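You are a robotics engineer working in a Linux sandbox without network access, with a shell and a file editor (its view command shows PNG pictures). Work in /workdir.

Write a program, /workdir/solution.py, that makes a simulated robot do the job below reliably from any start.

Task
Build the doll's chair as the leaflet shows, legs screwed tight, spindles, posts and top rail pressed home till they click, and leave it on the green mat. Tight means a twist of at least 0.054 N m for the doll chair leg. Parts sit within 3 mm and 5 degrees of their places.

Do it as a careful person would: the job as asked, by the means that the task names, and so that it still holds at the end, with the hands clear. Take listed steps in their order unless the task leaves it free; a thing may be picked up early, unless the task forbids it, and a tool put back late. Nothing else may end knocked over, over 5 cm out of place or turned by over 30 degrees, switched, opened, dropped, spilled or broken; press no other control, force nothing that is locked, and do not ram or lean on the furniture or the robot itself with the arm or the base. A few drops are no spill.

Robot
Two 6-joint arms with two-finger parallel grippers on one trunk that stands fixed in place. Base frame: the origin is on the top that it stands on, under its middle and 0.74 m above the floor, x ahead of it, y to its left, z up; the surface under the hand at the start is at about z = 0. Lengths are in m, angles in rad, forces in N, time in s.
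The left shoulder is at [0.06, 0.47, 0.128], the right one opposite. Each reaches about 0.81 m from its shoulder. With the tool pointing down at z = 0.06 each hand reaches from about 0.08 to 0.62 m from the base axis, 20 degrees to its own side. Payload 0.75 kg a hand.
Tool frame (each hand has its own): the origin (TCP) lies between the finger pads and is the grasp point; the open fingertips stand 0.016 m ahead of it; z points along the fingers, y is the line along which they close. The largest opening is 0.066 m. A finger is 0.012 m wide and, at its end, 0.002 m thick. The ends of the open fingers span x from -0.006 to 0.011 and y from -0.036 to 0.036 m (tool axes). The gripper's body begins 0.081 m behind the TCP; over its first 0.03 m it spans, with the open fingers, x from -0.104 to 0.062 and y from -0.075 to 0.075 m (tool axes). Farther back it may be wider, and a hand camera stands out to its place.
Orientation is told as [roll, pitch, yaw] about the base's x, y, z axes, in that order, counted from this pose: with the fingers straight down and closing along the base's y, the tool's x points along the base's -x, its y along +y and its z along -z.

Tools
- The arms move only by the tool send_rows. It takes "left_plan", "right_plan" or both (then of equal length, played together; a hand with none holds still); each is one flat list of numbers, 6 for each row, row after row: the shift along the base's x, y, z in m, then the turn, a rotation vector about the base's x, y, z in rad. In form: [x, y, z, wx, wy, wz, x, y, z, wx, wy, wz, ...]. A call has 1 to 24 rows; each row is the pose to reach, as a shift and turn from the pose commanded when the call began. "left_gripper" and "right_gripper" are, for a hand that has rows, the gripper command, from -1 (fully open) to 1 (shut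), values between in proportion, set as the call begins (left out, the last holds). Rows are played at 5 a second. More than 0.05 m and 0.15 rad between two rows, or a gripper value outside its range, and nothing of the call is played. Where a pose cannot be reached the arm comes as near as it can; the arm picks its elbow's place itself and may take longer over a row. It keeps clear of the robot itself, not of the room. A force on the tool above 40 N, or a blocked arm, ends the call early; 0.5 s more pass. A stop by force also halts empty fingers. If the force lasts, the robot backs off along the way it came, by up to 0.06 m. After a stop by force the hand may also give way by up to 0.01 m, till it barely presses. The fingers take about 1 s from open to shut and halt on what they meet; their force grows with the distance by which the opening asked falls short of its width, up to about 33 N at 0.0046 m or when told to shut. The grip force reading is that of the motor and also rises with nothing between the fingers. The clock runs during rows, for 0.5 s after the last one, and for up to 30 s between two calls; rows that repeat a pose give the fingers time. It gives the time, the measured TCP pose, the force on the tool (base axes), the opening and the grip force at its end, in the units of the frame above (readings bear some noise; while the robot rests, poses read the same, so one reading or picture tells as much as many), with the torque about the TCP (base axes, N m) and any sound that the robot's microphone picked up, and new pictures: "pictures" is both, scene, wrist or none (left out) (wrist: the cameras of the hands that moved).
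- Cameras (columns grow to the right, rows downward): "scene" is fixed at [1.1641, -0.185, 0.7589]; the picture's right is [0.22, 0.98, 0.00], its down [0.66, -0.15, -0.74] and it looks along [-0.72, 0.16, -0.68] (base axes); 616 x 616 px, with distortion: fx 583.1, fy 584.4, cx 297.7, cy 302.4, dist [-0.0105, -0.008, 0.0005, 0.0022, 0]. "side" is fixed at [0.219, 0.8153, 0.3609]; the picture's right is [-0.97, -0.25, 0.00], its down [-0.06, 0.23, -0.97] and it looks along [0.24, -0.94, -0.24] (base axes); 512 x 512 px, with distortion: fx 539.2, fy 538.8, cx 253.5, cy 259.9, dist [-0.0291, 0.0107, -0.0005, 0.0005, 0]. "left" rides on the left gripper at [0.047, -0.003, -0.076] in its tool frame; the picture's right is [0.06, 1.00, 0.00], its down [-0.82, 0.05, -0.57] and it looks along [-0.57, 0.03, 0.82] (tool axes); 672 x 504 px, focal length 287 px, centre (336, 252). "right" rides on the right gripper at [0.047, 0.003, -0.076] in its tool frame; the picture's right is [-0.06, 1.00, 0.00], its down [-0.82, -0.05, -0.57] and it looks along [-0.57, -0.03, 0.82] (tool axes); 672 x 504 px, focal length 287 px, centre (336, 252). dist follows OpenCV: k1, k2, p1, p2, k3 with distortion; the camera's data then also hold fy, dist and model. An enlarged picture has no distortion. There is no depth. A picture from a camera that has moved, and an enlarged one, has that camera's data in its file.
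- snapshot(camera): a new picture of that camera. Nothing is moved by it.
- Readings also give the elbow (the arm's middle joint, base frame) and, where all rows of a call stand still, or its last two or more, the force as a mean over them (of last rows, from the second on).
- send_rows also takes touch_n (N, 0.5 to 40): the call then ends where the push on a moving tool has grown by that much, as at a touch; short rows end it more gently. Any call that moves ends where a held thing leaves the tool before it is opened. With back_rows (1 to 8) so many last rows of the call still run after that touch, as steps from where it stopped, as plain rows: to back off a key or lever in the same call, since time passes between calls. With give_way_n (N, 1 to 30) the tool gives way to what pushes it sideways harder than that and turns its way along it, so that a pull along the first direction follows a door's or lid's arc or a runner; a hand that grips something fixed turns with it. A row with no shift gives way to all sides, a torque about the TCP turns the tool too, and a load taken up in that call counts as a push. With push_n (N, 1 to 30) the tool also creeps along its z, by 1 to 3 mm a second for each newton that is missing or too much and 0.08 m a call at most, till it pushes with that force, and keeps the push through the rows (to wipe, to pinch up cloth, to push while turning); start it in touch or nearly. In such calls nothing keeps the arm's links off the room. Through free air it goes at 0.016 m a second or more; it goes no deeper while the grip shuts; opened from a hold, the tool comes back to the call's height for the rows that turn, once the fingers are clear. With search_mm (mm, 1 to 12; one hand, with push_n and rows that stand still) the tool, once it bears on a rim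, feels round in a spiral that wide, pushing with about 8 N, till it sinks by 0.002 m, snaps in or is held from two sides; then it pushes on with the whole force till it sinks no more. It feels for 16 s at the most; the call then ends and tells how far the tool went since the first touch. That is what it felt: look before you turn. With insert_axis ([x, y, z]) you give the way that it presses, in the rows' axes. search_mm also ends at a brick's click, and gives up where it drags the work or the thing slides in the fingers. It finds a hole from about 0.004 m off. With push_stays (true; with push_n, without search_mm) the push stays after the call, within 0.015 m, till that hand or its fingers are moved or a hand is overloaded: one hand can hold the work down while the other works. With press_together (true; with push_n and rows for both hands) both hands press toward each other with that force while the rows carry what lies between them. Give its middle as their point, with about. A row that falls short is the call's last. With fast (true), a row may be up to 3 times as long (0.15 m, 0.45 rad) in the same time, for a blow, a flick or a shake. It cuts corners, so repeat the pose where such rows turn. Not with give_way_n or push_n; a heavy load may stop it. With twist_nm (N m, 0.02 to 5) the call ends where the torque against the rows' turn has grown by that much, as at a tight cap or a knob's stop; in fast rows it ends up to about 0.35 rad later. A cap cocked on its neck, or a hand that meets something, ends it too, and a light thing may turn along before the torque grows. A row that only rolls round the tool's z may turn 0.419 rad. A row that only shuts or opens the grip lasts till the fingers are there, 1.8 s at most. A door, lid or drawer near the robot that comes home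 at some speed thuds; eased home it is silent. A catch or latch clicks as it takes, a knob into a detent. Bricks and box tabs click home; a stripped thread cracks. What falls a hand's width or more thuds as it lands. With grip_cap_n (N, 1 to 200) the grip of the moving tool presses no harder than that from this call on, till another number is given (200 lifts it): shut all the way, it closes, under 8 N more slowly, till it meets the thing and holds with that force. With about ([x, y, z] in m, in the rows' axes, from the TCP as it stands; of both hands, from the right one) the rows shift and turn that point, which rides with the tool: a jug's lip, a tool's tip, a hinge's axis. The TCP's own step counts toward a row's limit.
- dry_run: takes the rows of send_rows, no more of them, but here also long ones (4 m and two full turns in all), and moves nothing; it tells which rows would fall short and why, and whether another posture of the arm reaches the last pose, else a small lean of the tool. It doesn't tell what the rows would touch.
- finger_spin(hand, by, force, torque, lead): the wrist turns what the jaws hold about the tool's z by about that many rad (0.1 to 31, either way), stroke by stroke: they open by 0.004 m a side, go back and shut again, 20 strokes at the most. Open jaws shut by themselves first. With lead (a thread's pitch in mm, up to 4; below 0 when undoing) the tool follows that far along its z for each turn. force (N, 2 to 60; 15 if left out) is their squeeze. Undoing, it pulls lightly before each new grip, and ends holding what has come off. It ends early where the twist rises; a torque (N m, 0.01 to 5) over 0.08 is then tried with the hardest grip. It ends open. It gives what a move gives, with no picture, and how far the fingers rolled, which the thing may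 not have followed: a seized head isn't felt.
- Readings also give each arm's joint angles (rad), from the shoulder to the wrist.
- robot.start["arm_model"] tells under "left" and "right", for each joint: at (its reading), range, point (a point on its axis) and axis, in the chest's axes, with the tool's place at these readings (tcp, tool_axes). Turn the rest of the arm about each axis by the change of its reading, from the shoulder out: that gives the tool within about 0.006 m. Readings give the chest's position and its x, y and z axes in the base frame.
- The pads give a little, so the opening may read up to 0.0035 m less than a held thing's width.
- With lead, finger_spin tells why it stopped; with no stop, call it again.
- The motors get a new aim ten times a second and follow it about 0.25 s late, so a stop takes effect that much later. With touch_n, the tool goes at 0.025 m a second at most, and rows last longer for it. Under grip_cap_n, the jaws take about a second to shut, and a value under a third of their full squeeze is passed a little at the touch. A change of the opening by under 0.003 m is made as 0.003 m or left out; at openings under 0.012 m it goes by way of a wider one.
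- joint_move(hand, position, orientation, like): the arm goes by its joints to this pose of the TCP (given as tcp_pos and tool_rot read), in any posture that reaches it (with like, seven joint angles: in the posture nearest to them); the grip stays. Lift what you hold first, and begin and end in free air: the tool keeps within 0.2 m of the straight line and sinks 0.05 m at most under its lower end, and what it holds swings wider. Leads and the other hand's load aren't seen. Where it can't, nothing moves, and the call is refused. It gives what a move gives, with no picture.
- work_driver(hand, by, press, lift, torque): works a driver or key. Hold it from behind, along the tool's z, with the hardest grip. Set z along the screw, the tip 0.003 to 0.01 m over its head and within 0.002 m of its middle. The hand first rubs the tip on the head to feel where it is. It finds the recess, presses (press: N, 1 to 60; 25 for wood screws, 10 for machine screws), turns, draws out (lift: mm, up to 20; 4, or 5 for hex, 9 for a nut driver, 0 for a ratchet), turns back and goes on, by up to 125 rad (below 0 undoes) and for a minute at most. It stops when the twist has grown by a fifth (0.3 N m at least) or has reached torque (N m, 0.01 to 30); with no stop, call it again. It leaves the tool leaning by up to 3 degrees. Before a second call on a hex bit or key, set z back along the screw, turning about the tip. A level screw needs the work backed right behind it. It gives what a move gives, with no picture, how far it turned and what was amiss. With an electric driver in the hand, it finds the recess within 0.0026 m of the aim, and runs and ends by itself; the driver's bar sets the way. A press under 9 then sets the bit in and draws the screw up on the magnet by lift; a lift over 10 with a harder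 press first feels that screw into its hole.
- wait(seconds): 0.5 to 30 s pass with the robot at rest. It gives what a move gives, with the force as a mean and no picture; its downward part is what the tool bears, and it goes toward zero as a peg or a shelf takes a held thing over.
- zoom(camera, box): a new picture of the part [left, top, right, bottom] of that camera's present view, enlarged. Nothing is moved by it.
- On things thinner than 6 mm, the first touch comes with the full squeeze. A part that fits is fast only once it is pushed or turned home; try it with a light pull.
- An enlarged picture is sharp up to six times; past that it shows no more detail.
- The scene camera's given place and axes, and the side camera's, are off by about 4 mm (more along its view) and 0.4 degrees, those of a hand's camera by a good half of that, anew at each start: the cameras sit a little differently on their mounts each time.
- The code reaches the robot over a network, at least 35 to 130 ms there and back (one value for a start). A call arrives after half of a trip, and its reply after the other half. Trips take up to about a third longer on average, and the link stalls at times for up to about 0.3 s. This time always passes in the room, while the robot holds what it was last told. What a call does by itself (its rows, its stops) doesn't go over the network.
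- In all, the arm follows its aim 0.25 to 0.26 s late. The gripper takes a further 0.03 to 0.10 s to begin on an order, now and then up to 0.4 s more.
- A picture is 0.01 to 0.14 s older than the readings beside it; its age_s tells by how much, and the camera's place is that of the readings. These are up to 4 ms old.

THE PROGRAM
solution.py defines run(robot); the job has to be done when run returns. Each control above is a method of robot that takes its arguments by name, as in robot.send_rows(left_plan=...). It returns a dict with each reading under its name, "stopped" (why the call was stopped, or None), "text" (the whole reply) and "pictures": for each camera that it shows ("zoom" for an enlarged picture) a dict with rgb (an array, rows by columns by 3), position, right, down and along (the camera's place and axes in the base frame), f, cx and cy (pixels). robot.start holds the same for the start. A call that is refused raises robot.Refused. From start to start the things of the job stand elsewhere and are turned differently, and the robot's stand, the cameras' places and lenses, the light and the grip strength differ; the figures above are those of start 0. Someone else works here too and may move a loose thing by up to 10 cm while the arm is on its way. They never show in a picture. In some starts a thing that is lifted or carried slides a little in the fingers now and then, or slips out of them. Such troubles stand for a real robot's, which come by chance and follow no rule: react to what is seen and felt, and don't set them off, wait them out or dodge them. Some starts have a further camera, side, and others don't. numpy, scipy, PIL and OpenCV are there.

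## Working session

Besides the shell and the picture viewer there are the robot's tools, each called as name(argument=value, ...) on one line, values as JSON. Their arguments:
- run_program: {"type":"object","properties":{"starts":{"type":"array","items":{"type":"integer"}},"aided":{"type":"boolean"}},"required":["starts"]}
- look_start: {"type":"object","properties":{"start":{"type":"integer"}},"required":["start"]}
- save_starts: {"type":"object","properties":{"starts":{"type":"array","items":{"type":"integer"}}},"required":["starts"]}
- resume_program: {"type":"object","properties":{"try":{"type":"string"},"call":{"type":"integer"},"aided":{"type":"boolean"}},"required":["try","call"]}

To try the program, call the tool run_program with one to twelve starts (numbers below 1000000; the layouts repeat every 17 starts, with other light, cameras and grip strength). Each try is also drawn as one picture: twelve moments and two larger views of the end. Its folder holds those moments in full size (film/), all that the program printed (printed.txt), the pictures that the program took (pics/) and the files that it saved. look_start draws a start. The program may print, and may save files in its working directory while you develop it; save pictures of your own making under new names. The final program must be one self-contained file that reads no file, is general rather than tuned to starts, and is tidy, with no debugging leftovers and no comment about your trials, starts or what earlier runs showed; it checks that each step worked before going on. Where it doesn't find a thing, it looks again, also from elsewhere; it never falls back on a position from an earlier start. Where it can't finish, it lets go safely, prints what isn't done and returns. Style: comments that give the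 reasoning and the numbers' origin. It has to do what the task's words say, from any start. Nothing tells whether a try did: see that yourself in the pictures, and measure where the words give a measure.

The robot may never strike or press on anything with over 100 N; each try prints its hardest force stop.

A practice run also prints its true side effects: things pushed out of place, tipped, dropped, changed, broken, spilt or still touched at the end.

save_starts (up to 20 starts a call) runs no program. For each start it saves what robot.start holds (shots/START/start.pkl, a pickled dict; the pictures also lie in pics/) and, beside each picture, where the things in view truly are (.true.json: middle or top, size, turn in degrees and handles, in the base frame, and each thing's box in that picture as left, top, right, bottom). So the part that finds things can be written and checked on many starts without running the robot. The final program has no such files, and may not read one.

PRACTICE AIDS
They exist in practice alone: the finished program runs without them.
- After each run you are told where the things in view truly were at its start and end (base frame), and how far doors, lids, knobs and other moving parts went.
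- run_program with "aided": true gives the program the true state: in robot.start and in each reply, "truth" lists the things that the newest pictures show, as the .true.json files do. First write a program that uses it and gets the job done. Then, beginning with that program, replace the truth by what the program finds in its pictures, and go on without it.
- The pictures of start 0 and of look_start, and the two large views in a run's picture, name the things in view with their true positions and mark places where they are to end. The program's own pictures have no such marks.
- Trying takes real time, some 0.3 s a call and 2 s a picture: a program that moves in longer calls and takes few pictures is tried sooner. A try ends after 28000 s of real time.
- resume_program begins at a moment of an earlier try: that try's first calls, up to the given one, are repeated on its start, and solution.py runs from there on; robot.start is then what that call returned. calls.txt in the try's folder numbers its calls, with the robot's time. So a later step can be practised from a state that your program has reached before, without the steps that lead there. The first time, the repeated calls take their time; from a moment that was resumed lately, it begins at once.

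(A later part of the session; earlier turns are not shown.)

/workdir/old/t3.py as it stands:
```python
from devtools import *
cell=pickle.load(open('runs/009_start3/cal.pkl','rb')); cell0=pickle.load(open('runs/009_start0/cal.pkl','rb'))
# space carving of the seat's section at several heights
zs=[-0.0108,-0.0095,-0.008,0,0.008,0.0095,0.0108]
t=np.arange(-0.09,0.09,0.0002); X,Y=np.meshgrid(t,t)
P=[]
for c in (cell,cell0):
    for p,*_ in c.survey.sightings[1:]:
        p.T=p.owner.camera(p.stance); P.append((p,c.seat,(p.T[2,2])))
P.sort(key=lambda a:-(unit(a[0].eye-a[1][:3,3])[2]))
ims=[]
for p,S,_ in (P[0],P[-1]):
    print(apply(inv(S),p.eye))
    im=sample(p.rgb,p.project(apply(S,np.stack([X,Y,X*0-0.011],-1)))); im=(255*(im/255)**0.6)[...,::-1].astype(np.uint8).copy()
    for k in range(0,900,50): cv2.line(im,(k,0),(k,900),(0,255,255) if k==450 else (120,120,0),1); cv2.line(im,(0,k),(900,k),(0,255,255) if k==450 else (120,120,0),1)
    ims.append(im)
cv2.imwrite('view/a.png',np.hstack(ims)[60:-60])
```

```bash
cd /workdir && cat src/k_job.py
```

```text
# ---------------------------------------------------------------- the legs

LEG_GRIPS = [(rod_grip(height, tilt, depth), merit - 0.1 * tilt) for tilt in np.arange(0.4, 1.35, 0.15)
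             for height, depth, merit in ((0.114, 0.002, 1), (0.122, 0.007, 0.7))]  # the second reaches farther
LEG_GRIPS += shallow_grips(Leg, 0.1, (0.7, 0.85, 1.0, 1.15, 1.3, 1.45))
THUMB_SPOTS = np.array([(x, y, -11) for y, row in ((-55, (0, 28, -28)), (55, (0, 22, -22)), (0, (66, -66, 0)), (-15, (66, -66)))
                        for x in row]) / 1000  # on the seat's underside, clear of the legs


def leg_place(insert, depth):
    """Pose of a leg in the seat's frame with its stud that deep in an insert."""
    return pose(insert + EZ * depth, FLIPPED)


class LegFitter(Mover):
    """Screws the legs into the upturned seat and stands the stool up."""

    def vacant(self, place):
        """Whether an insert or hole of the seat has no part in it."""
        return all(norm(part.local[:3, 3] - place) > 0.015 for part in self.work[1:])

    def over_leg(self, arm, T):
        """Tool pose for a grip from straight above on a leg at T, the wrist rolled back."""
        return pose(apply(T, EZ * LEG_GRIP), tool_axes(heading(T[:3, 3] - arm.shoulder), roll=-2.4))

    def fit_leg(self):
        arm, free = self.right, [insert for insert in INSERTS if self.vacant(insert)]
        if self.load(arm) is None:
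            self.make_way_for_legs(free)
        insert = max(free, key=lambda insert: self.ease(self.seat.T, insert))
        mouth = leg_place(insert, 0)
        leg = self.fetch(arm, Leg, self.seat.T @ mouth, LEG_GRIPS, 25)
        self.offer(arm, leg, mouth)
        self.enter(arm, leg, mouth, 0.004)  # the stud drops that far before its thread bites
        leg.parent, leg.local = self.seat, leg_place(insert, 0.004)
        self.release(arm, leg, 0.016)

    def make_way_for_legs(self, free):
        """Bring the farthest leg, and one of the free inserts, within the right hand's reach."""
        arm = self.right
        far, leaflet = self.loose(Leg, arm)[-1], [self.leaflet.obstacle()]
        if not self.tray.drawn and far.parent is self.tray and all(
                self.best_spin(arm, far, far.T, grip, leaflet, 0.014)[0] * merit < 0.3 for grip, merit in LEG_GRIPS):
            self.draw_tray()

        def best(T):
            return max(self.ease(T, insert) for insert in free)
        for _ in range(3):
            if len(free) < 4 and best(self.seat.T) < 0.6:
                self.turn_seat(best)

    def screw(self, leg):
        arm, helper = self.right, self.left
        G = self.over_leg(arm, leg.T)
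        self.travel(arm, arm.posture(shifted(G, EZ * 0.05)), 0.02, **arm.jaws(0.036))
        q = arm.inverse(G, arm.q)
        sweep = np.vstack([arm.balls(np.r_[q[:5], roll]) for roll in np.linspace(-2.9, 2.9, 14)])
        spots = [(spot, min(norm(spot - leg.T[:3, 3]) / 0.1, 1)) for spot in apply(self.seat.T, THUMB_SPOTS)]
        self.hold_down(helper, spots, sweep, 10)
        pictures = [self.look(owner, self.seat.corners(), 0.03) for owner in (self.scene, arm)]
        self.place_work(pictures)
        self.keep("screw", pictures, self.work)
        G = self.over_leg(arm, leg.T)
        arm.glide(G, 0.008)
        self.wind(arm, G[:3, 3])
        self.note("wound", mm(difference(arm.T, G)[:3]), self.true(leg))
        leg.local, leg.fast = leg_place(leg.local[:3, 3] * [1, 1, 0] + INSERTS[0] * EZ, leg.shank), True
        arm.grip(0.034)
        self.let_up(helper)
        arm.glide(arm.T @ BACK, 0.01)

    def wind(self, arm, spot):
        """Turn a leg in, with the TCP at that spot, until it resists. Held with 18 N it slips at about
        0.2 N m, which is well over what is asked and spares the thread. The seat shifts a little as the
        leg turns; shut fingers tell where it is along one line, so each grip is at right angles to the
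        last."""
        def felt():
            return spot + arm.T[:3, 1] * ((arm.T[:3, 3] - spot) @ arm.T[:3, 1])

        resisted = False
        for _ in range(12):
            arm.settle(pose(spot, rot(between(arm.T[:3, 2], -EZ)) @ arm.T[:3, :3]), tolerance=0.001, tries=4)
            arm.relax()
            arm.grip(0, 18, 6)
            width, spot = arm.opening, felt()
            if abs(width - Leg.width) > 0.005:
                raise Trouble("the leg is not between the fingers")
            if resisted:
                twists = []
                for _ in range(4):
                    arm.roll(0.035)
                    twists.append(-arm.twist)
                self.note("prove", np.round(twists, 2), arm.opening)
                if np.mean(twists[1:]) > 0.12:  # the joint's own friction reads as 0.03 N m
                    return
            resisted, log = False, []
            while not resisted and arm.aim[5] < 2.3:
                arm.roll(0.39)
                resisted = -arm.twist > 0.11 or arm.opening < width - 0.0015
                log.append(-arm.twist)
            spot = felt()
            self.note("wind", np.round(log, 2), width, arm.opening, mm(arm.T[:3, 3]), mm(spot))
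            arm.grip(0.034, rows=3)
            arm.roll(-np.pi * next(half for half in (1.5, 0.5, -0.5) if arm.aim[5] - half * np.pi > -2.85))
        raise Trouble("the leg does not get tight")

    def draw_tray(self):
        """The leaflet stands under the right upper arm, which comes down on it when it stretches for the
        farthest leg. So the tray is taken by its rim and drawn 3 cm nearer, well within what may be."""
        arm, tray, options = self.right, self.tray, []
        pull = -0.034 * level(heading(tray.T[:3, 3] - arm.shoulder))
        rim = tray.half - tray.width / 2
        spots = [(x, rim[1], 0) for x in np.arange(0.03, 0.1, 0.01)] + [(rim[0], y, np.pi / 2) for y in np.arange(0.075, 0.12, 0.01)]
        for x, y, angle in spots:
            for half_turn in (0, np.pi):
                G = tray.T @ pose([x, y, tray.floor + 0.003 + FINGERTIP], tool_axes(angle + half_turn))
                lever = abs(np.cross(G[:3, 3] - tray.T[:3, 3], unit(pull))[2])  # would swing the tray
                rating = min(arm.rate([G @ BACK, G], self.things(arm, [tray]), 0.026),
                             arm.rate([G, shifted(G, pull)], [self.leaflet.obstacle()], 0.026))
                options.append((rating * (1 - 6 * lever), G))
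        rating, G = max(options, key=lambda option: option[0])
        self.note("tray", round(rating, 2), mm(apply(inv(tray.T), G[:3, 3])))
        if rating <= 0:
            raise Trouble("no grip on the tray")
        self.travel(arm, arm.posture(G @ BACK), 0.02, **arm.jaws(0.026))
        arm.glide(shifted(G, EZ * 0.012))
        arm.settle(shifted(G, EZ * 0.006), tolerance=0.002, tries=3)
        arm.glide(shifted(G, -EZ * 0.005), 0.002, free=False)  # till a fingertip rests on the tray's floor
        arm.take(tray, 20)
        self.note("rim", arm.opening, mm(difference(arm.T, G)[:3]))
        before, tray.drawn = arm.T[:3, 3], True
        arm.glide(shifted(G, pull), 0.003, free=False)
        tray.T = shifted(tray.T, (arm.T[:3, 3] - before) * [1, 1, 0])
        self.note("drawn", mm(arm.T[:3, 3] - before), self.true(tray))
        self.release(arm, tray, 0.012)

    def ease(self, T, insert):
        """From 1 down to 0 as an insert of a seat at T turns away from the right shoulder. Farther round,
        a hand that points straight down cannot reach it, or the left hand finds no room beside it."""
        off = heading(T[:3, :3] @ insert) - heading(self.right.shoulder - T[:3, 3]) - 0.1
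        return float(np.clip(1 - (wrap(off) / 1.15) ** 2, 0.01, 1))

    def turn_seat(self, merit):
        """Turn the upturned seat to a pose of greater merit."""
        self.locate([self.mat])
        poses = [(upturned_seat(*self.mat.T[:2, 3], heading(self.seat.T[:3, 0]) + turn), turn) for turn in wrap(ROUND)]
        self.move_work([self.right], self.leg_grips(), [(T, merit(T) * (1 - 0.03 * abs(turn))) for T, turn in poses])

    def standing(self):
        """Poses in which the chair may stand, with their merit. The left hand reaches all the holes only
        if the back faces it and is as near as the mat allows."""
        towards = heading(self.left.shoulder - self.mat.T[:3, 3])
        place = np.r_[self.mat.T[:2, 3], MAT_TOP + STOOL_HEIGHT - SEAT_SIZE[2] / 2] + 0.025 * level(towards)
        return [(pose(place, rot(EZ * (towards - np.pi / 2 + off))), 1 - 2 * abs(off)) for off in (0, 0.13, -0.13)]

    def plan_rolls(self):
        """Poses in which the right hand can hold the upturned stool out, each with the left hand's move
        from there to a standing pose; the best last."""
        seat, now, rolls = self.seat, self.seat.T, []
        nearer = -level(heading(self.mat.T[:3, 3] - self.right.shoulder))
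        for yaw, shift, height in itertools.product(ROUND, (0.06, 0.02), (0.13, 0.1)):
            seat.T = T = shifted(upturned_seat(*self.mat.T[:2, 3], yaw), nearer * shift + EZ * height)
            least = 0.7 * max([roll.rating for _, roll in rolls], default=0)
            if self.plan_move([self.right], self.leg_grips(), [(T, 1)], 0.4):
                roll = self.plan_move([self.left], self.edge_grips(), self.standing(), least)
                rolls += [(T, roll)] if roll else []
        seat.T = now
        return sorted(rolls, key=lambda r: r[1].rating)

    def stand_up(self):
        """No one grip can turn the stool over, as the hand would end inside the table. So the right hand
        holds it up by a leg, and the left takes it by the seat's edge and rolls it over."""
        self.locate([self.mat])
        rolls = self.plan_rolls()
        for _ in range(3 if rolls else 0):
            wanted, top = rolls[-1]
            lifts = ((self.plan_move([self.right], self.leg_grips(), [(T, 1)], 0.3), roll)
                     for T, roll in rolls[::-1] if roll.rating > 0.7 * top.rating)
            lift, roll = next((pair for pair in lifts if pair[0]), (None, None))
            self.note("flip", round(top.rating, 2), lift and (round(lift.rating, 2), round(roll.rating, 2)))
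            if lift:
                break
            self.turn_seat(lambda T: 0.51 + 0.49 * T[:3, 0] @ wanted[:3, 0])
        else:
            raise Trouble("no way to turn the stool over")
        self.stand_by(lift)
        self.take_work(lift)
        self.carry_work(lift)
        self.take_work(roll)
        self.leave_work(lift)
        self.park(self.right)
        self.carry_work(roll)
        self.set_down(roll)


# ---------------------------------------------------------------- the back

def rail_grip(angle, tilt, roll):
    """Tool pose in the rail's frame, leaning along it. The part of the fingers that lies on the rail has
    its middle at that angle of the arc."""
    return pose(on_arc(angle) + level(-angle) * 0.012 * tilt ** 3 + EZ * 0.013, tool_axes(-angle, tilt, roll))


RAIL_GRIPS = [(rail_grip(angle, tilt, roll), 1 - abs(angle) - 0.3 * abs(tilt))
              for angle in (0, -0.2, 0.2) for tilt in np.arange(-0.75, 0.8, 0.15) for roll in (0, np.pi)]
UPRIGHT_GRIPS = [(rod_grip(0.104, tilt, 0.005), 0.9 + 0.07 * tilt) for tilt in (1.45, 1.3, 1.15, 1.0)]
UPRIGHT_GRIPS += shallow_grips(Spindle, 0.1, (1.3, 1.45, 1.6))
UPRIGHTS = [(Spindle, hole) for hole in HOLES[1:6]] + [(Post, hole) for hole in HOLES[[0, 6]]]  # in the leaflet's order
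FRONT_SPOTS = np.array([(x, y, 0.011) for x in (-0.04, 0, 0.04) for y in (-0.04, -0.02)])
STARTED = 0.005                                          # an upright stands in its hole this far above home
RAIL_HOME = pose(HOLES[3] + EZ * (0.106 + Rail.height / 2))


class BackFitter(LegFitter):
    """Presses the spindles, the posts and the top rail home."""

    def steady(self, arm, busy):
        """Hold the seat's front down: the holes lie behind the rear legs, so a push on them tips the chair."""
        spots = [(apply(self.seat.T, spot), 1 - 4 * norm(spot[:2] - [0, -0.04])) for spot in FRONT_SPOTS]
        self.hold_down(arm, spots, busy, 8)

    def fit_upright(self, kind, hole):
        arm, mouth, started = self.left, pose(hole), pose(hole + EZ * (STARTED - kind.shank))
        rod = self.fetch(arm, kind, self.seat.T @ started, UPRIGHT_GRIPS, 200)
        self.offer(arm, rod, mouth)
        self.enter(arm, rod, mouth, 0.0)
        self.steady(self.right, arm.balls())
        G = self.carried_to(arm, rod, self.seat.T @ started)
        rod.parent, rod.local = self.seat, started
        self.note("started", mm(self.push(arm, G, G[:3, 3], 12)))
        self.release(arm, rod, 0.005, inv(arm.T) @ shifted(arm.T, EZ * 0.045))
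        self.press_upright(rod, steadied=True)

    def press_upright(self, rod, steadied=False):
        if not steadied:
            self.steady(self.right, self.left.balls())
        self.press_top(self.left, rod, rod.ends[1], STARTED)
        rod.local, rod.fast = shifted(rod.local, -EZ * STARTED), True
        self.let_up(self.right)

    def fit_rail(self):
        arm, mouth = self.right, shifted(RAIL_HOME, EZ * 0.009)
        rail = self.fetch(arm, Rail, self.seat.T @ RAIL_HOME, RAIL_GRIPS, 200)
        self.offer(arm, rail, mouth)
        self.enter(arm, rail, mouth, 0.005)  # it drops freely to within 3 mm of home
        rail.parent, rail.local = self.seat, shifted(RAIL_HOME, EZ * 0.002)
        arm.relax()
        self.release(arm, rail, 0.016)
        self.note(self.true(rail))

    def press_rail(self, rail):
        self.press_top(self.right, rail, apply(rail.T, EZ * Rail.height / 2), 0.002)
        rail.local, rail.fast = RAIL_HOME, True


# ---------------------------------------------------------------- the whole job

class Job(BackFitter):
    ready = False

    def prepare(self):
        for arm in self.arms:
            arm.swing(arm.q - [0, 0.04, 0, 0, 0, 0])
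            self.travel(arm, np.r_[arm.q[0], PARKED[1:]])  # up first, as nothing is known yet of what stands about
            self.park(arm)
        self.find_kit()
        self.calibrate_arms()
        self.take_stock()
        self.ready = True

    def well_placed(self):
        """Whether the chair has all its feet on the mat and its back to the left arm."""
        feet = apply(inv(self.mat.T) @ self.seat.T, INSERTS)[:, :2]
        off = difference(self.seat.T, self.standing()[0][0])
        return np.all(np.abs(feet) < Mat.size[:2] / 2 - 0.004) and norm(off[:3]) < 0.03 and norm(off[3:]) < 0.4

    def shift_chair(self):
        self.locate([self.mat])
        self.move_work(self.arms, self.edge_grips(), self.standing())

    def next_step(self):
        """What is due now, in words and as a call, going by what is known of the work."""
        started = next((part for part in self.work[1:] if not part.fast), None)
        if not self.ready:
            return "finding the parts", self.prepare
        if isinstance(started, Leg):
            return "screwing a leg tight", lambda: self.screw(started)
        if self.loose(Leg, self.right):
            return "fitting a leg", self.fit_leg
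        if self.seat.T[2, 2] < -0.9:
            return "standing the stool up", self.stand_up
        if not self.well_placed():
            return "standing the chair on the mat", self.shift_chair
        if started is not None:
            press = self.press_rail if isinstance(started, Rail) else self.press_upright
            return f"pressing the {started.name} home", lambda: press(started)
        for kind, hole in UPRIGHTS:
            if self.vacant(hole):
                return f"fitting a {kind.name}", lambda: self.fit_upright(kind, hole)
        if self.loose(Rail, self.right):
            return "fitting the top rail", self.fit_rail
        return "the last check", self.finish

    def finish(self):
        for arm in self.arms:
            self.park(arm)
        self.locate([self.mat])
        if not self.place_work(self.look_at_work()):
            raise Trouble("the chair does not look as it should")
        self.done = self.well_placed()

    def withdraw(self, arm):
        """Free a hand from whatever it is touching. It keeps a load that it still holds."""
        load = self.load(arm)
        if load is not None and not arm.holds():
            load.attach(None)
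            load.lost, arm.bias, load = True, arm.unloaded, None
        if load is None:
            arm.grip(min(arm.opening + (0.005 if arm.opening < 0.013 else 0.02), 0.066))
        for way in (EZ,) if load else (-arm.T[:3, 2], EZ):
            T = shifted(arm.T, way * 0.04)
            if arm.straight(arm.T, T, arm.q):
                arm.glide(T, 0.006, free=False)
                break
        arm.swing(arm.q - arm.lag(arm.q, arm.way))  # after a stop, the commanded pose is not known

    def recover(self):
        """Clear the hands and see how things stand."""
        for arm in sorted(self.arms, key=lambda arm: arm.squeeze < 5):
            self.withdraw(arm)
        if self.seat.parent is not None:
            return self.put_work_down()
        for arm in self.arms:
            self.park(arm)
        if self.ready:
            self.locate(self.work, [upturned_seat(0, 0, 0)] if self.loose(Leg, self.right) else STOOL_RESTS)
            self.take_stock()

    def put_work_down(self):
        arm = self.seat.parent
        self.park(self.other(arm))
        self.place_aloft()
        goals = [(upturned_seat(*self.mat.T[:2, 3], yaw), 0.5) for yaw in ROUND] + ([] if self.loose(Leg, arm) else self.standing())
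        move = self.plan_move([arm], [(inv(self.seat.local), Seat if arm.grasp > 0.019 else Leg, 1)], goals)
        if move is None:
            raise Trouble("no way to put the work down")
        self.carry_work(move)
        self.set_down(move)

    def build(self):
        self.done, troubles, upset = False, 0, False
        while not self.done and troubles < 8:
            what, step = ("getting clear", self.recover) if upset else self.next_step()
            self.note("==", what)
            try:
                step()
                upset = False
                self.checkpoint(what)
            except Trouble as trouble:
                print(f"While {what}: {trouble}")
                self.mishap(trouble)
                troubles, upset = troubles + 1, True
        print("The chair is built." if self.done else f"Not done: {self.next_step()[0]}, and all after it.")


STOOL_RESTS = [upturned_seat(0, 0, 0), pose(EZ * (MAT_TOP + STOOL_HEIGHT - SEAT_SIZE[2] / 2))]


def run(robot):
    Job(robot).build()
```

```bash
cd /workdir && cat devtools.py build.py e1.py ed.py t3.py; for r in runs/036_*; do echo "== $r"; grep -n "TROUBLE" $r/notes.txt; done
```

```text
import pickle, time, numpy as np
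import lib
from lib import *
np.set_printoptions(legacy='1.25',suppress=True,linewidth=200)
class Rec:
    """robot wrapper that logs every call"""
    def __init__(s,robot,log=False):
        s.r=robot; s.start=robot.start; s.Refused=robot.Refused; s.log=log
        s.f=open('log.pkl','wb'); pickle.dump(('start',{},robot.start,0),s.f); s.n=0; s.truth=robot.start.get('truth'); s.t=robot.start['t']
    def __getattr__(s,name):
        def f(**k):
            t=time.time(); s.n+=1
            r=getattr(s.r,name)(**k)
            if r.get('truth'): s.truth=r['truth']
            s.t=r.get('t',s.t)
            x=[l for l in r['text'].split('\n') if l and not l.startswith(('left','right','chest','t:','stops so far','pic','zoom','truth'))]
            if name in('zoom','snapshot'): x=[l for l in x if 'heard' in l]
            if x: print('   >>',s.n,name,x,file=LOG,flush=True)
            pickle.dump((name,k,{a:b for a,b in r.items() if a!='pictures' or s.log},time.time()-t),s.f); s.f.flush()
            return r
        return f
class _Log:
    f=None
    def write(s,t):
        s.f=s.f or open('notes.txt','w'); s.f.write(t)
    def flush(s): s.f.flush()
LOG=_Log()
def readlog(d):
    import glob
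    f=open(glob.glob(f'/workdir/runs/{d}/log.pkl')[0],'rb'); L=[]
    while True:
        try: L.append(pickle.load(f))
        except EOFError: return L
def truth_pose(t):
    R=rot(EZ*np.radians(t['yaw']))
    if t.get('tilt',0)>90: R=R@rot(EX*np.pi)
    return pose(t.get('centre',t.get('top')),R)
def truth_parts(cell,truth,n=None):
    cell.truth0=truth
    cell.seat=Seat(truth_pose(named(truth,'seat')[0])); cell.mat.T=shifted(truth_pose(named(truth,'mat')[0]),-EZ*MAT_TOP)
    lf=named(truth,'leaflet'); c,yaw=(lf[0]['centre'],lf[0]['yaw']) if lf else LEAF[n]
    cell.leaflet.T=pose([c[0],c[1],0],rot(EZ*np.radians(yaw))); cell.parts=[cell.leaflet,cell.mat,cell.seat]
    for k,K in (('chair leg',Leg),('thin',Spindle),('post',Post)):
        cell.parts+=[K(pose(np.array(t['centre'])-EZ*K.length/2)) for t in named(truth,k)]
    cell.parts+=[Rail(truth_pose(t)@pose([0,0.0115,0])) for t in named(truth,'rail')]
    legs=named(truth,'chair leg'); g=pose(np.mean([l['centre'] for l in legs],0)*[1,1,0],truth_pose(dict(legs[0],tilt=0))[:3,:3])
    cell.tray=LegTray(g@pose([0,.05,0]))
    po=named(truth,'post'); t2=UprightTray(pose(np.mean([l['centre'] for l in po],0)*[1,1,0],truth_pose(po[0])[:3,:3])@pose([0,-.02,0]))
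    for p in cell.parts:
        if p.name in('leg','rail'): p.attach(cell.tray)
        if p.name in('spindle','post'): p.attach(t2)
    cell.parts+=[cell.tray,t2]
def guarded(f):
    def run(robot):
        import traceback
        try: f(Rec(robot))
        except Exception as e: print('FAIL',repr(e)[:200],[f'{t.name}:{t.lineno}' for t in traceback.extract_tb(e.__traceback__)[1:]])
    return run
def save_state(cell,name):
    r=cell.robot; cell.robot=None
    for o in (*cell.arms,cell.scene): o.lens.rgb=None
    pickle.dump(cell,open(name+'.pkl','wb')); cell.robot=r
def load_state(path,robot=None):
    cell=pickle.load(open('/workdir/runs/'+path+'.pkl','rb')); cell.robot=robot or Fake(0)
    if robot: cell.left.read(robot.start); cell.right.read(robot.start)
    return cell
def _checkpoint(s,what): save_state(s,f's{s.robot.n:04d}')
def _mishap(s,e):
    import traceback
    s.note('!! TROUBLE',e,[f'{t.name}:{t.lineno}' for t in traceback.extract_tb(e.__traceback__)[1:]]); save_state(s,f'x{s.robot.n:04d}')
    s.keep('trouble',[s.look(o) for o in (s.scene,*s.arms)],[p for p in s.parts if p.name not in('tray','mat','leaflet')])
Cell.checkpoint=_checkpoint; Cell.mishap=_mishap
def mm(v): return np.round(np.asarray(v)*1e3,1).tolist()
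def named(T,n): return [t for t in T if n in t['name']]
def stash(p,name):
    p=copy.copy(p); p.rgb=p.rgb.astype(np.uint8); p.owner=None; p.__dict__.pop('shade',0); pickle.dump(p,open(name+'.pic','wb'))
def unstash(path):
    p=pickle.load(open('/workdir/runs/'+path+'.pic','rb')); p.rgb=p.rgb.astype(np.float32); p.blockers=getattr(p,'blockers',np.zeros((0,4))); return p
def overlay(p,shape,T,col=(255,0,255),im=None):
    im=p.rgb[...,::-1].astype(np.uint8).copy() if im is None else im
    pts,_,_=outline(p,[(apply(T,c),t) for c,t in shape])
    for u in p.project(pts): cv2.circle(im,(int(round(u[0]*16)),int(round(u[1]*16))),16,col,-1,cv2.LINE_AA,4)
    return im
def row(ims):
    h=max(i.shape[0] for i in ims); return np.hstack([np.pad(i,((0,h-i.shape[0]),(0,0),(0,0))) for i in ims])
def _note(s,*a): print(f'[{s.robot.n} {s.robot.t:.0f}s]',*a,file=LOG,flush=True)
def _keep(s,tag,pictures,parts=(),T=None):
    ims=[]
    for p in pictures:
        im=p.rgb[...,::-1].astype(np.uint8).copy(); q=copy.copy(p); q.blockers=np.zeros((0,4))
        for k,part in enumerate(parts): overlay(q,part.shape,T if T is not None and k==0 else part.T,(255,0,255) if k==0 else (0,255,0),im)
        ims.append(im)
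    cv2.imwrite(f'k{s.robot.n:04d}_{tag}.jpg',row(ims),[cv2.IMWRITE_JPEG_QUALITY,88])
def _true(s,part):
    """truth entry nearest to the part (needs an aided run)"""
    if not s.robot.truth: return None
    s.look(s.scene)
    key={'leg':'chair leg','spindle':'thin'}.get(part.name,part.name); c=part.corners() if part.shape else part.T[None,:3,3]; c=(c.min(0)+c.max(0))/2
    t=min(named(s.robot.truth,key),key=lambda t:norm(t['centre']-c),default=None)
    return t and (t['centre'],t['yaw'],t.get('tilt'),t['foot_top_z'])
Cell.note=_note; Cell.keep=_keep; Cell.true=_true; lib.mm=mm
LEAF={1:([0.175,-0.246],136),6:([0.194,-0.293],147)}
class Fake:
    def __init__(s,n):
        import glob,json
        s.start=pickle.load(open(f'/workdir/shots/{n}/start.pkl','rb')); s.n=s.t=0; T=[]
        for f in sorted(glob.glob(f'/workdir/shots/{n}/pics/*.true.json')):
            for t in json.load(open(f))['things']:
                if not any(t['name']==u['name'] and t.get('centre')==u.get('centre') for u in T): T.append(t)
        s.truth=T
def fake_cell(n):
    r=Fake(n); c=Job(r); truth_parts(c,r.truth,n); c.left.q=c.right.q=PARKED; return c
SHOTS=(0,1,2,3,5,6,8,10,12,13,14,15,16)
def fake_stool(n,yaw=None):
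    c=fake_cell(n)
    for leg,i in zip(c.loose(Leg,c.right),INSERTS): leg.parent,leg.local,leg.fast=c.seat,leg_place(i,leg.shank),True
    if yaw is not None: c.seat.T=upturned_seat(*c.mat.T[:2,3],yaw)
    return c
def fake_chair(n):
    c=fake_stool(n); c.seat.T=c.standing()[0][0]
    for K,h in UPRIGHTS:
        r=c.loose(K,c.left)[0]; r.parent,r.local,r.fast=c.seat,pose(h-EZ*.009),True
    return c
def run_pics(run):
    """call number -> picture file stem, for snapshots and zooms"""
    import glob
    L=readlog(run); files=sorted(glob.glob(f'/workdir/runs/{run}/pics/*.png'),key=lambda f:int(f.split('/')[-1].split('_')[0]))
    files=[f[:-4] for f in files if not f.split('/')[-1].startswith('000')]
    calls=[i for i,x in enumerate(L) if x[0] in('zoom','snapshot')]
    return L,dict(zip(calls,files))
def run_pic(L,P,i,cell):
    import json
    d=json.load(open(P[i]+'.json')); d['rgb']=cv2.imread(P[i]+'.png')[...,::-1]
    for x in L[:i+1]:
        for a in cell.arms: a.read(x[2])
    return Picture(d,getattr(cell,L[i][1]['camera']))
import sys,glob
files=sorted(glob.glob('/workdir/src/[a-y]_*.py'))
extra=sys.argv[1:]
txt=''.join(open(f).read() for f in files+extra)
open('/workdir/solution.py','w').write(txt)
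open('/workdir/lib.py','w').write(''.join(open(f).read() for f in files))
import sys; sys.path.insert(0,'/workdir')
from devtools import *
@guarded
def run(robot):
    Job(robot).build()
def sub(path,a,b,n=1):
    path='/workdir/'+path; s=open(path).read(); assert a in s,(path,a); open(path,'w').write(s.replace(a,b,n))
def cut(path,a,b,new):
    """replace from the start of a up to (not including) b; b None = end of file"""
    path='/workdir/'+path; s=open(path).read(); i=s.index(a); j=len(s) if b is None else s.index(b,i+1)
    open(path,'w').write(s[:i]+new+s[j:])
import sys
from devtools import *
L=readlog(sys.argv[1]); key=sys.argv[2]; last=None; ln=0
for i,(name,k,r,dt) in enumerate(L):
    for t in named(r.get('truth') or [],key)[:1]:
        v=(t.get('centre',t.get('top')),t['yaw'])
        if v!=last: print(ln,'->',i,name,v)
        last=v; ln=i
print(sum(x[3] for x in L))
== runs/036_start1
== runs/036_start12
296:[1008 1423s] !! TROUBLE the left arm cannot reach that far ['<lambda>:2091', 'fit_upright:2024', 'press_upright:2029', 'press_top:1598', 'glide:456']
316:[1051 1474s] !! TROUBLE the spindle does not click home ['<lambda>:2088', 'press_upright:2029', 'press_top:1600']
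336:[1095 1527s] !! TROUBLE the spindle does not click home ['<lambda>:2088', 'press_upright:2029', 'press_top:1600']
358:[1139 1578s] !! TROUBLE the spindle does not click home ['<lambda>:2088', 'press_upright:2029', 'press_top:1600']
== runs/036_start14
381:[1191 1628s] !! TROUBLE the rail does not go into its hole ['fit_rail:2037', 'enter:1525']
== runs/036_start15
== runs/036_start16
269:[944 1344s] !! TROUBLE the left arm cannot reach that far ['<lambda>:2091', 'fit_upright:2024', 'press_upright:2029', 'press_top:1598', 'glide:456']
== runs/036_start17
258:[942 1355s] !! TROUBLE the left arm cannot reach that far ['<lambda>:2091', 'fit_upright:2024', 'press_upright:2029', 'press_top:1598', 'glide:456']
278:[985 1407s] !! TROUBLE the left arm stopped in row 1 (left hand): the force on the tool passed its limit at 40 N (the readings are from after the stop); the commanded pose is now the measured one ['<lambda>:2088', 'press_upright:2029', 'press_top:1596', 'push:1569', 'command:349', 'send:356']
== runs/036_start2
56:[251 390s] !! TROUBLE the seat is not where it was ['fit_leg:1826', 'enter:1524', 'inspect:1497']
== runs/036_start27
319:[1069 1515s] !! TROUBLE the left arm cannot reach that far ['<lambda>:2091', 'fit_upright:2024', 'press_upright:2029', 'press_top:1598', 'glide:456']
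376:[1208 1701s] !! TROUBLE no grip on the rail ['fit_rail:2035', 'fetch:1660']
386:[1239 1754s] !! TROUBLE the rail is not where it was ['fit_rail:2035', 'fetch:1662', 'pick:1450']
395:[1266 1788s] !! TROUBLE the rail is not where it was ['fit_rail:2035', 'fetch:1662', 'pick:1450']
439:[1388 1957s] !! TROUBLE the rail does not go into its hole ['fit_rail:2037', 'enter:1525']
466:[1469 2053s] !! TROUBLE the rail does not go into its hole ['fit_rail:2037', 'enter:1525']
469:[1484 2071s] !! TROUBLE no room for the hand with the rail ['fit_rail:2036', 'offer:1475', 'bring:1468']
472:[1499 2082s] !! TROUBLE no room for the hand with the rail ['fit_rail:2036', 'offer:1475', 'bring:1468']
== runs/036_start5
== runs/036_start6
== runs/036_start8
```

```bash
cd /workdir && sed -n 280,385p runs/036_start12/notes.txt | cut -c1-260
```

```text
[983 1397s] push 9 [-0.0, -0.4, -0.9, 1.0, -0.2, 3.1] [-2.2  2.3 11.9]
[984 1398s] push 12 [-0.0, 0.1, -0.1, -2.0, 0.1, 1.1] [-6.5  3.4 12.7]
[986 1400s] started -0.1
[995 1413s] push 3 [-0.1, -1.1, -0.8, 3.1, 13.4, 2.2] [13.4 -8.5  6.7]
[996 1414s] push 6 [0.4, -2.3, -0.5, -10.7, 8.6, -1.2] [-11.2   6.5  -3.2]
[997 1415s] push 9 [0.3, -2.2, -0.5, -4.8, 9.2, 2.5] [ 3.5 -0.7  7.5]
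[998 1415s] push 12 [-0.4, -1.3, -0.4, -3.7, 2.8, 0.3] [-5.2  2.8  5.3]
[999 1416s] push 15 [-0.9, -0.5, -0.3, -4.7, -3.9, -2.4] [-8.3  6.3  8.6]
[1000 1417s] push 18 [0.6, 0.2, 0.0, 2.5, 3.5, 0.5] [ 7.2 -4.4 16.6]
[1001 1418s] push 21 [1.3, 1.1, -0.1, -2.4, 0.8, 3.9] [-8.7  4.9 13.8]
[1002 1418s] push 24 [1.4, 1.0, 0.7, -5.5, -1.1, 3.3] [ 4.6 -3.5 22.2]
[1003 1419s] push 27 [1.5, 0.9, 1.1, -5.1, -0.3, 3.7] [ 1.  -0.7 23.9]
[1004 1420s] push 30 [1.2, 0.9, 1.3, -3.8, 2.2, 4.3] [ 1.8 -2.1 26.7]
   >> 1005 send_rows ['heard: snap']
[1005 1421s] push 33 [-2.1, -2.1, 5.5, -16.8, 3.0, 1.3] [-2.2 -0.9 24.2]
[1008 1423s] pressed 0.5 5.5 1 ([0.437, -0.005, 0.205], 163.0, 1, [0.143, 0.267])
[1008 1423s] !! TROUBLE the left arm cannot reach that far ['<lambda>:2091', 'fit_upright:2024', 'press_upright:2029', 'press_top:1598', 'glide:456']
[1011 1423s] == getting clear
[1025 1442s] == pressing the spindle home
[1025 1442s] hold 0.97 [450.9, -101.0, 152.0]
[1030 1452s] held down [0.2, 0.3, -0.2]
[1034 1460s] push 3 [0.8, -1.4, 2.1, 0.1, -6.2, 1.5] [ 4.1 -9.8  2. ]
[1035 1460s] push 6 [0.8, -1.7, 3.3, -2.3, -8.0, -1.0] [ 0.6 -2.2  0.4]
[1036 1461s] push 9 [0.9, -1.9, 5.7, -1.8, -13.9, -3.0] [ 1.  -5.3  3.6]
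[1037 1462s] push 12 [0.9, -2.0, 6.1, 2.7, -14.0, -2.7] [-0.9 -1.2  4. ]
[1038 1462s] push 15 [0.6, -1.5, 8.6, 1.0, -14.8, -4.2] [-0.7  1.4  4.5]
[1039 1463s] push 18 [0.2, -1.2, 8.4, 2.7, -4.5, -7.0] [ 0.  -1.2  9.1]
[1040 1464s] push 21 [0.2, -0.9, 8.7, 3.5, -2.5, -5.0] [-2.9  5.4  9.9]
[1041 1465s] push 24 [-0.1, -0.4, 8.7, 1.9, -2.5, -3.8] [-2.   3.  15.2]
[1042 1466s] push 27 [-0.4, -0.0, 8.6, 3.0, -2.6, -3.0] [-3.4  5.6 16.9]
[1043 1466s] push 30 [-0.5, 0.1, 8.8, 6.5, -4.7, -3.7] [-3.4  7.1 18.4]
[1044 1467s] push 33 [-1.2, 0.4, 8.8, 12.1, -2.8, -2.6] [ 2.6 -5.5 27.5]
[1045 1468s] push 36 [-0.9, -0.0, 8.8, 11.9, -2.7, -5.5] [ 0.1  1.4 27.3]
[1046 1469s] push 39 [-0.9, 0.0, 8.9, 12.2, -2.7, -3.5] [ 1.2 -2.4 31.6]
[1047 1470s] push 42 [-0.1, -0.3, 8.9, 10.2, -2.6, -3.1] [ 4.6 -9.6 36.8]
[1050 1472s] pressed 0.48 8.9 0 ([0.439, -0.011, 0.205], 163.0, 5, [0.143, 0.268])
[1051 1474s] !! TROUBLE the spindle does not click home ['<lambda>:2088', 'press_upright:2029', 'press_top:1600']
[1054 1474s] == getting clear
[1067 1492s] == pressing the spindle home
[1067 1492s] hold 0.97 [451.1, -101.4, 152.0]
[1072 1502s] held down [0.2, -1.4, -0.3]
[1078 1512s] push 3 [1.1, -0.2, 1.7, 1.4, -3.4, 0.5] [ 4.6 -9.9  1.1]
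[1079 1513s] push 6 [1.5, -0.4, 4.2, -1.4, -12.3, 1.9] [ 2.8 -7.1  1.6]
[1080 1514s] push 9 [1.5, -1.1, 6.5, 3.2, -14.3, -3.6] [ 3.1 -5.4  3.7]
[1081 1514s] push 12 [1.5, -1.2, 6.9, 2.1, -13.1, -3.3] [ 1.1 -3.7  3.4]
[1082 1515s] push 15 [1.3, -1.3, 8.4, -0.4, -13.9, -4.7] [-0.4  1.8  5.9]
[1083 1516s] push 18 [0.3, -0.7, 8.6, 4.7, -5.9, -5.2] [-3.2  7.   6.1]
[1084 1517s] push 21 [-0.6, 0.6, 8.6, 3.2, -0.8, -1.9] [-1.8  4.9  9.6]
[1085 1518s] push 24 [-0.3, 0.1, 8.7, 12.4, -3.1, -4.4] [ 1.  -2.2 15.6]
[1086 1519s] push 27 [-0.3, 0.1, 8.8, 12.4, -3.0, -4.3] [-0.8  3.  16.7]
[1087 1520s] push 30 [-0.5, -0.3, 8.9, 11.7, -3.0, -6.2] [ 2.5 -2.6 21.7]
[1088 1520s] push 33 [-0.5, -0.4, 8.9, 1.8, -2.8, -0.6] [ 2.1 -2.  23.9]
[1089 1521s] push 36 [-0.3, -0.6, 8.9, 2.7, -2.8, -2.7] [ 3.9 -7.5 30. ]
[1090 1522s] push 39 [0.3, -0.8, 8.9, 4.1, -2.7, -4.9] [ 2.4 -3.8 31.3]
[1091 1523s] push 42 [0.3, -0.8, 8.9, 2.9, -2.7, -4.7] [-0.6 -1.7 33. ]
[1094 1525s] pressed 0.48 8.9 0 ([0.438, -0.011, 0.205], 163.0, 5, [0.143, 0.268])
[1095 1527s] !! TROUBLE the spindle does not click home ['<lambda>:2088', 'press_upright:2029', 'press_top:1600']
[1098 1527s] == getting clear
[1111 1545s] == pressing the spindle home
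[1111 1545s] hold 0.97 [450.3, -101.5, 152.0]
[1116 1555s] held down [-0.6, -0.4, -0.3]
[1120 1562s] push 3 [-0.5, -1.6, -0.5, 3.0, -1.5, -3.7] [ 0.5 -1.2 -0.3]
[1121 1563s] push 6 [0.3, -1.5, 1.0, 3.7, -10.6, -5.1] [-0.8  4.2 -1.2]
[1122 1564s] push 9 [0.4, -1.5, 1.5, 5.2, -12.7, -4.3] [0.5 0.4 2.4]
[1123 1565s] push 12 [0.6, -0.4, 7.5, -1.8, -19.1, -4.8] [-1.7  6.4  1. ]
[1124 1565s] push 15 [-0.4, 0.5, 8.8, -1.0, -6.8, -2.2] [ 2.2 -5.   9.4]
[1125 1566s] push 18 [-0.5, 0.6, 8.8, 2.0, -4.8, -1.6] [-0.7  1.2  9.2]
[1126 1567s] push 21 [-0.0, -0.3, 8.7, 7.1, -2.8, -5.2] [ 1.9 -6.4 14.6]
[1127 1568s] push 24 [0.5, -1.0, 8.8, 8.0, -2.7, -5.2] [ 2.  -5.4 16. ]
[1128 1568s] push 27 [0.6, -1.0, 8.8, 7.8, -4.8, -5.3] [ 0.7 -0.9 18.9]
[1129 1569s] push 30 [0.7, -0.9, 8.9, 4.9, -4.7, -2.8] [-1.5  4.9 18.4]
[1130 1570s] push 33 [0.7, -0.6, 9.0, 4.1, -4.7, -1.6] [-0.1  1.7 24.3]
[1131 1571s] push 36 [0.7, -0.6, 9.0, 3.2, -4.7, -0.5] [ 0.5  0.5 25.9]
[1132 1572s] push 39 [0.7, -0.6, 9.2, 7.5, -6.9, -1.3] [ 2.  -3.6 30.5]
[1133 1572s] push 42 [0.7, -0.8, 9.3, 9.2, -6.9, -3.5] [-1.1  4.7 31.3]
[1134 1573s] push 45 [0.7, -0.8, 9.2, 4.8, -5.7, -2.8] [-3.8 10.  30.5]
[1135 1574s] push 48 [0.7, -0.8, 9.4, 5.5, -7.8, -3.0] [-4.9 11.1 32.6]
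[1138 1576s] pressed 0.48 9.4 0 ([0.437, -0.012, 0.205], 163.0, 4, [0.143, 0.268])
[1139 1578s] !! TROUBLE the spindle does not click home ['<lambda>:2088', 'press_upright:2029', 'press_top:1600']
[1142 1578s] == getting clear
[1155 1596s] == pressing the spindle home
[1155 1596s] hold 0.97 [450.0, -103.3, 152.0]
[1159 1605s] held down [0.3, 0.7, -0.1]
[1164 1614s] push 3 [0.0, 0.2, 4.2, -6.2, -4.9, -3.2] [ 0.9 -3.7  6.2]
[1165 1614s] push 6 [-0.6, 0.6, 4.5, 0.2, 4.2, -3.8] [ 2.3 -5.9 10. ]
[1166 1615s] push 9 [-0.4, 0.5, 4.5, 1.4, -0.0, -2.1] [-0.1 -2.8 12.2]
[1167 1616s] push 12 [-0.2, 0.4, 4.6, 2.5, -0.1, -1.2] [ 1.6 -4.  15. ]
[1168 1617s] push 15 [0.9, -0.7, 4.6, 5.0, -3.2, 2.5] [ 2.9 -5.  18. ]
[1169 1617s] push 18 [0.8, -0.8, 4.7, -3.0, -8.0, 0.4] [-3.6  6.6 16.9]
[1170 1618s] push 21 [0.7, -0.8, 4.8, 1.9, -8.2, -1.4] [-2.3  2.1 20.4]
[1171 1619s] push 24 [0.7, -0.7, 5.0, 6.6, -8.3, -5.1] [-3.   6.5 22.2]
[1172 1620s] push 27 [-1.0, -0.8, 5.1, 9.1, -8.5, -1.6] [-0.1 -2.2 28.7]
[1173 1620s] push 30 [-1.2, -1.5, 5.1, 5.9, -3.1, -4.8] [ 0.7  0.6 29.2]
[1174 1621s] push 33 [-1.3, -1.5, 5.2, 3.1, -3.1, -4.3] [ 0.7 -1.9 34. ]
[1177 1623s] pressed 0.48 5.2 0 ([0.437, -0.012, 0.205], 164.0, 3, [0.143, 0.268])
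[1179 1627s] == fitting a post
[1180 1627s] fetch post 0.58
[1185 1640s] pick post [-0.4, 0.2, -0.5, 1.4, 0.4, 264.5] [0.68 0.8 ]
[1198 1668s] work [-0.5, -0.6, 0.0, 0.0, 0.0, -1.9] 0.71 0
[1198 1668s] discs 4 [-0.2, 0.0, 2.0]
[1199 1668s] held [-0.5, -0.2, -0.0, 6.4, -0.7, -5.3] [0.67 0.59 0.6 ]
[1212 1685s] enter [0.6, 0.2] [-0.0, -0.4, -0.2]
[1214 1685s] work [0.2, 0.1, 0.0, 0.0, 0.0, -0.8] 0.7 0
[1214 1685s] discs 2 [-0.1, -0.0, 0.8]
[1215 1685s] held [0.1, 0.1, 0.7, 3.0, 0.2, -0.8] [0.73 0.43 0.62]
[1215 1685s] entered [-0.1, -0.2, 0.5]
```

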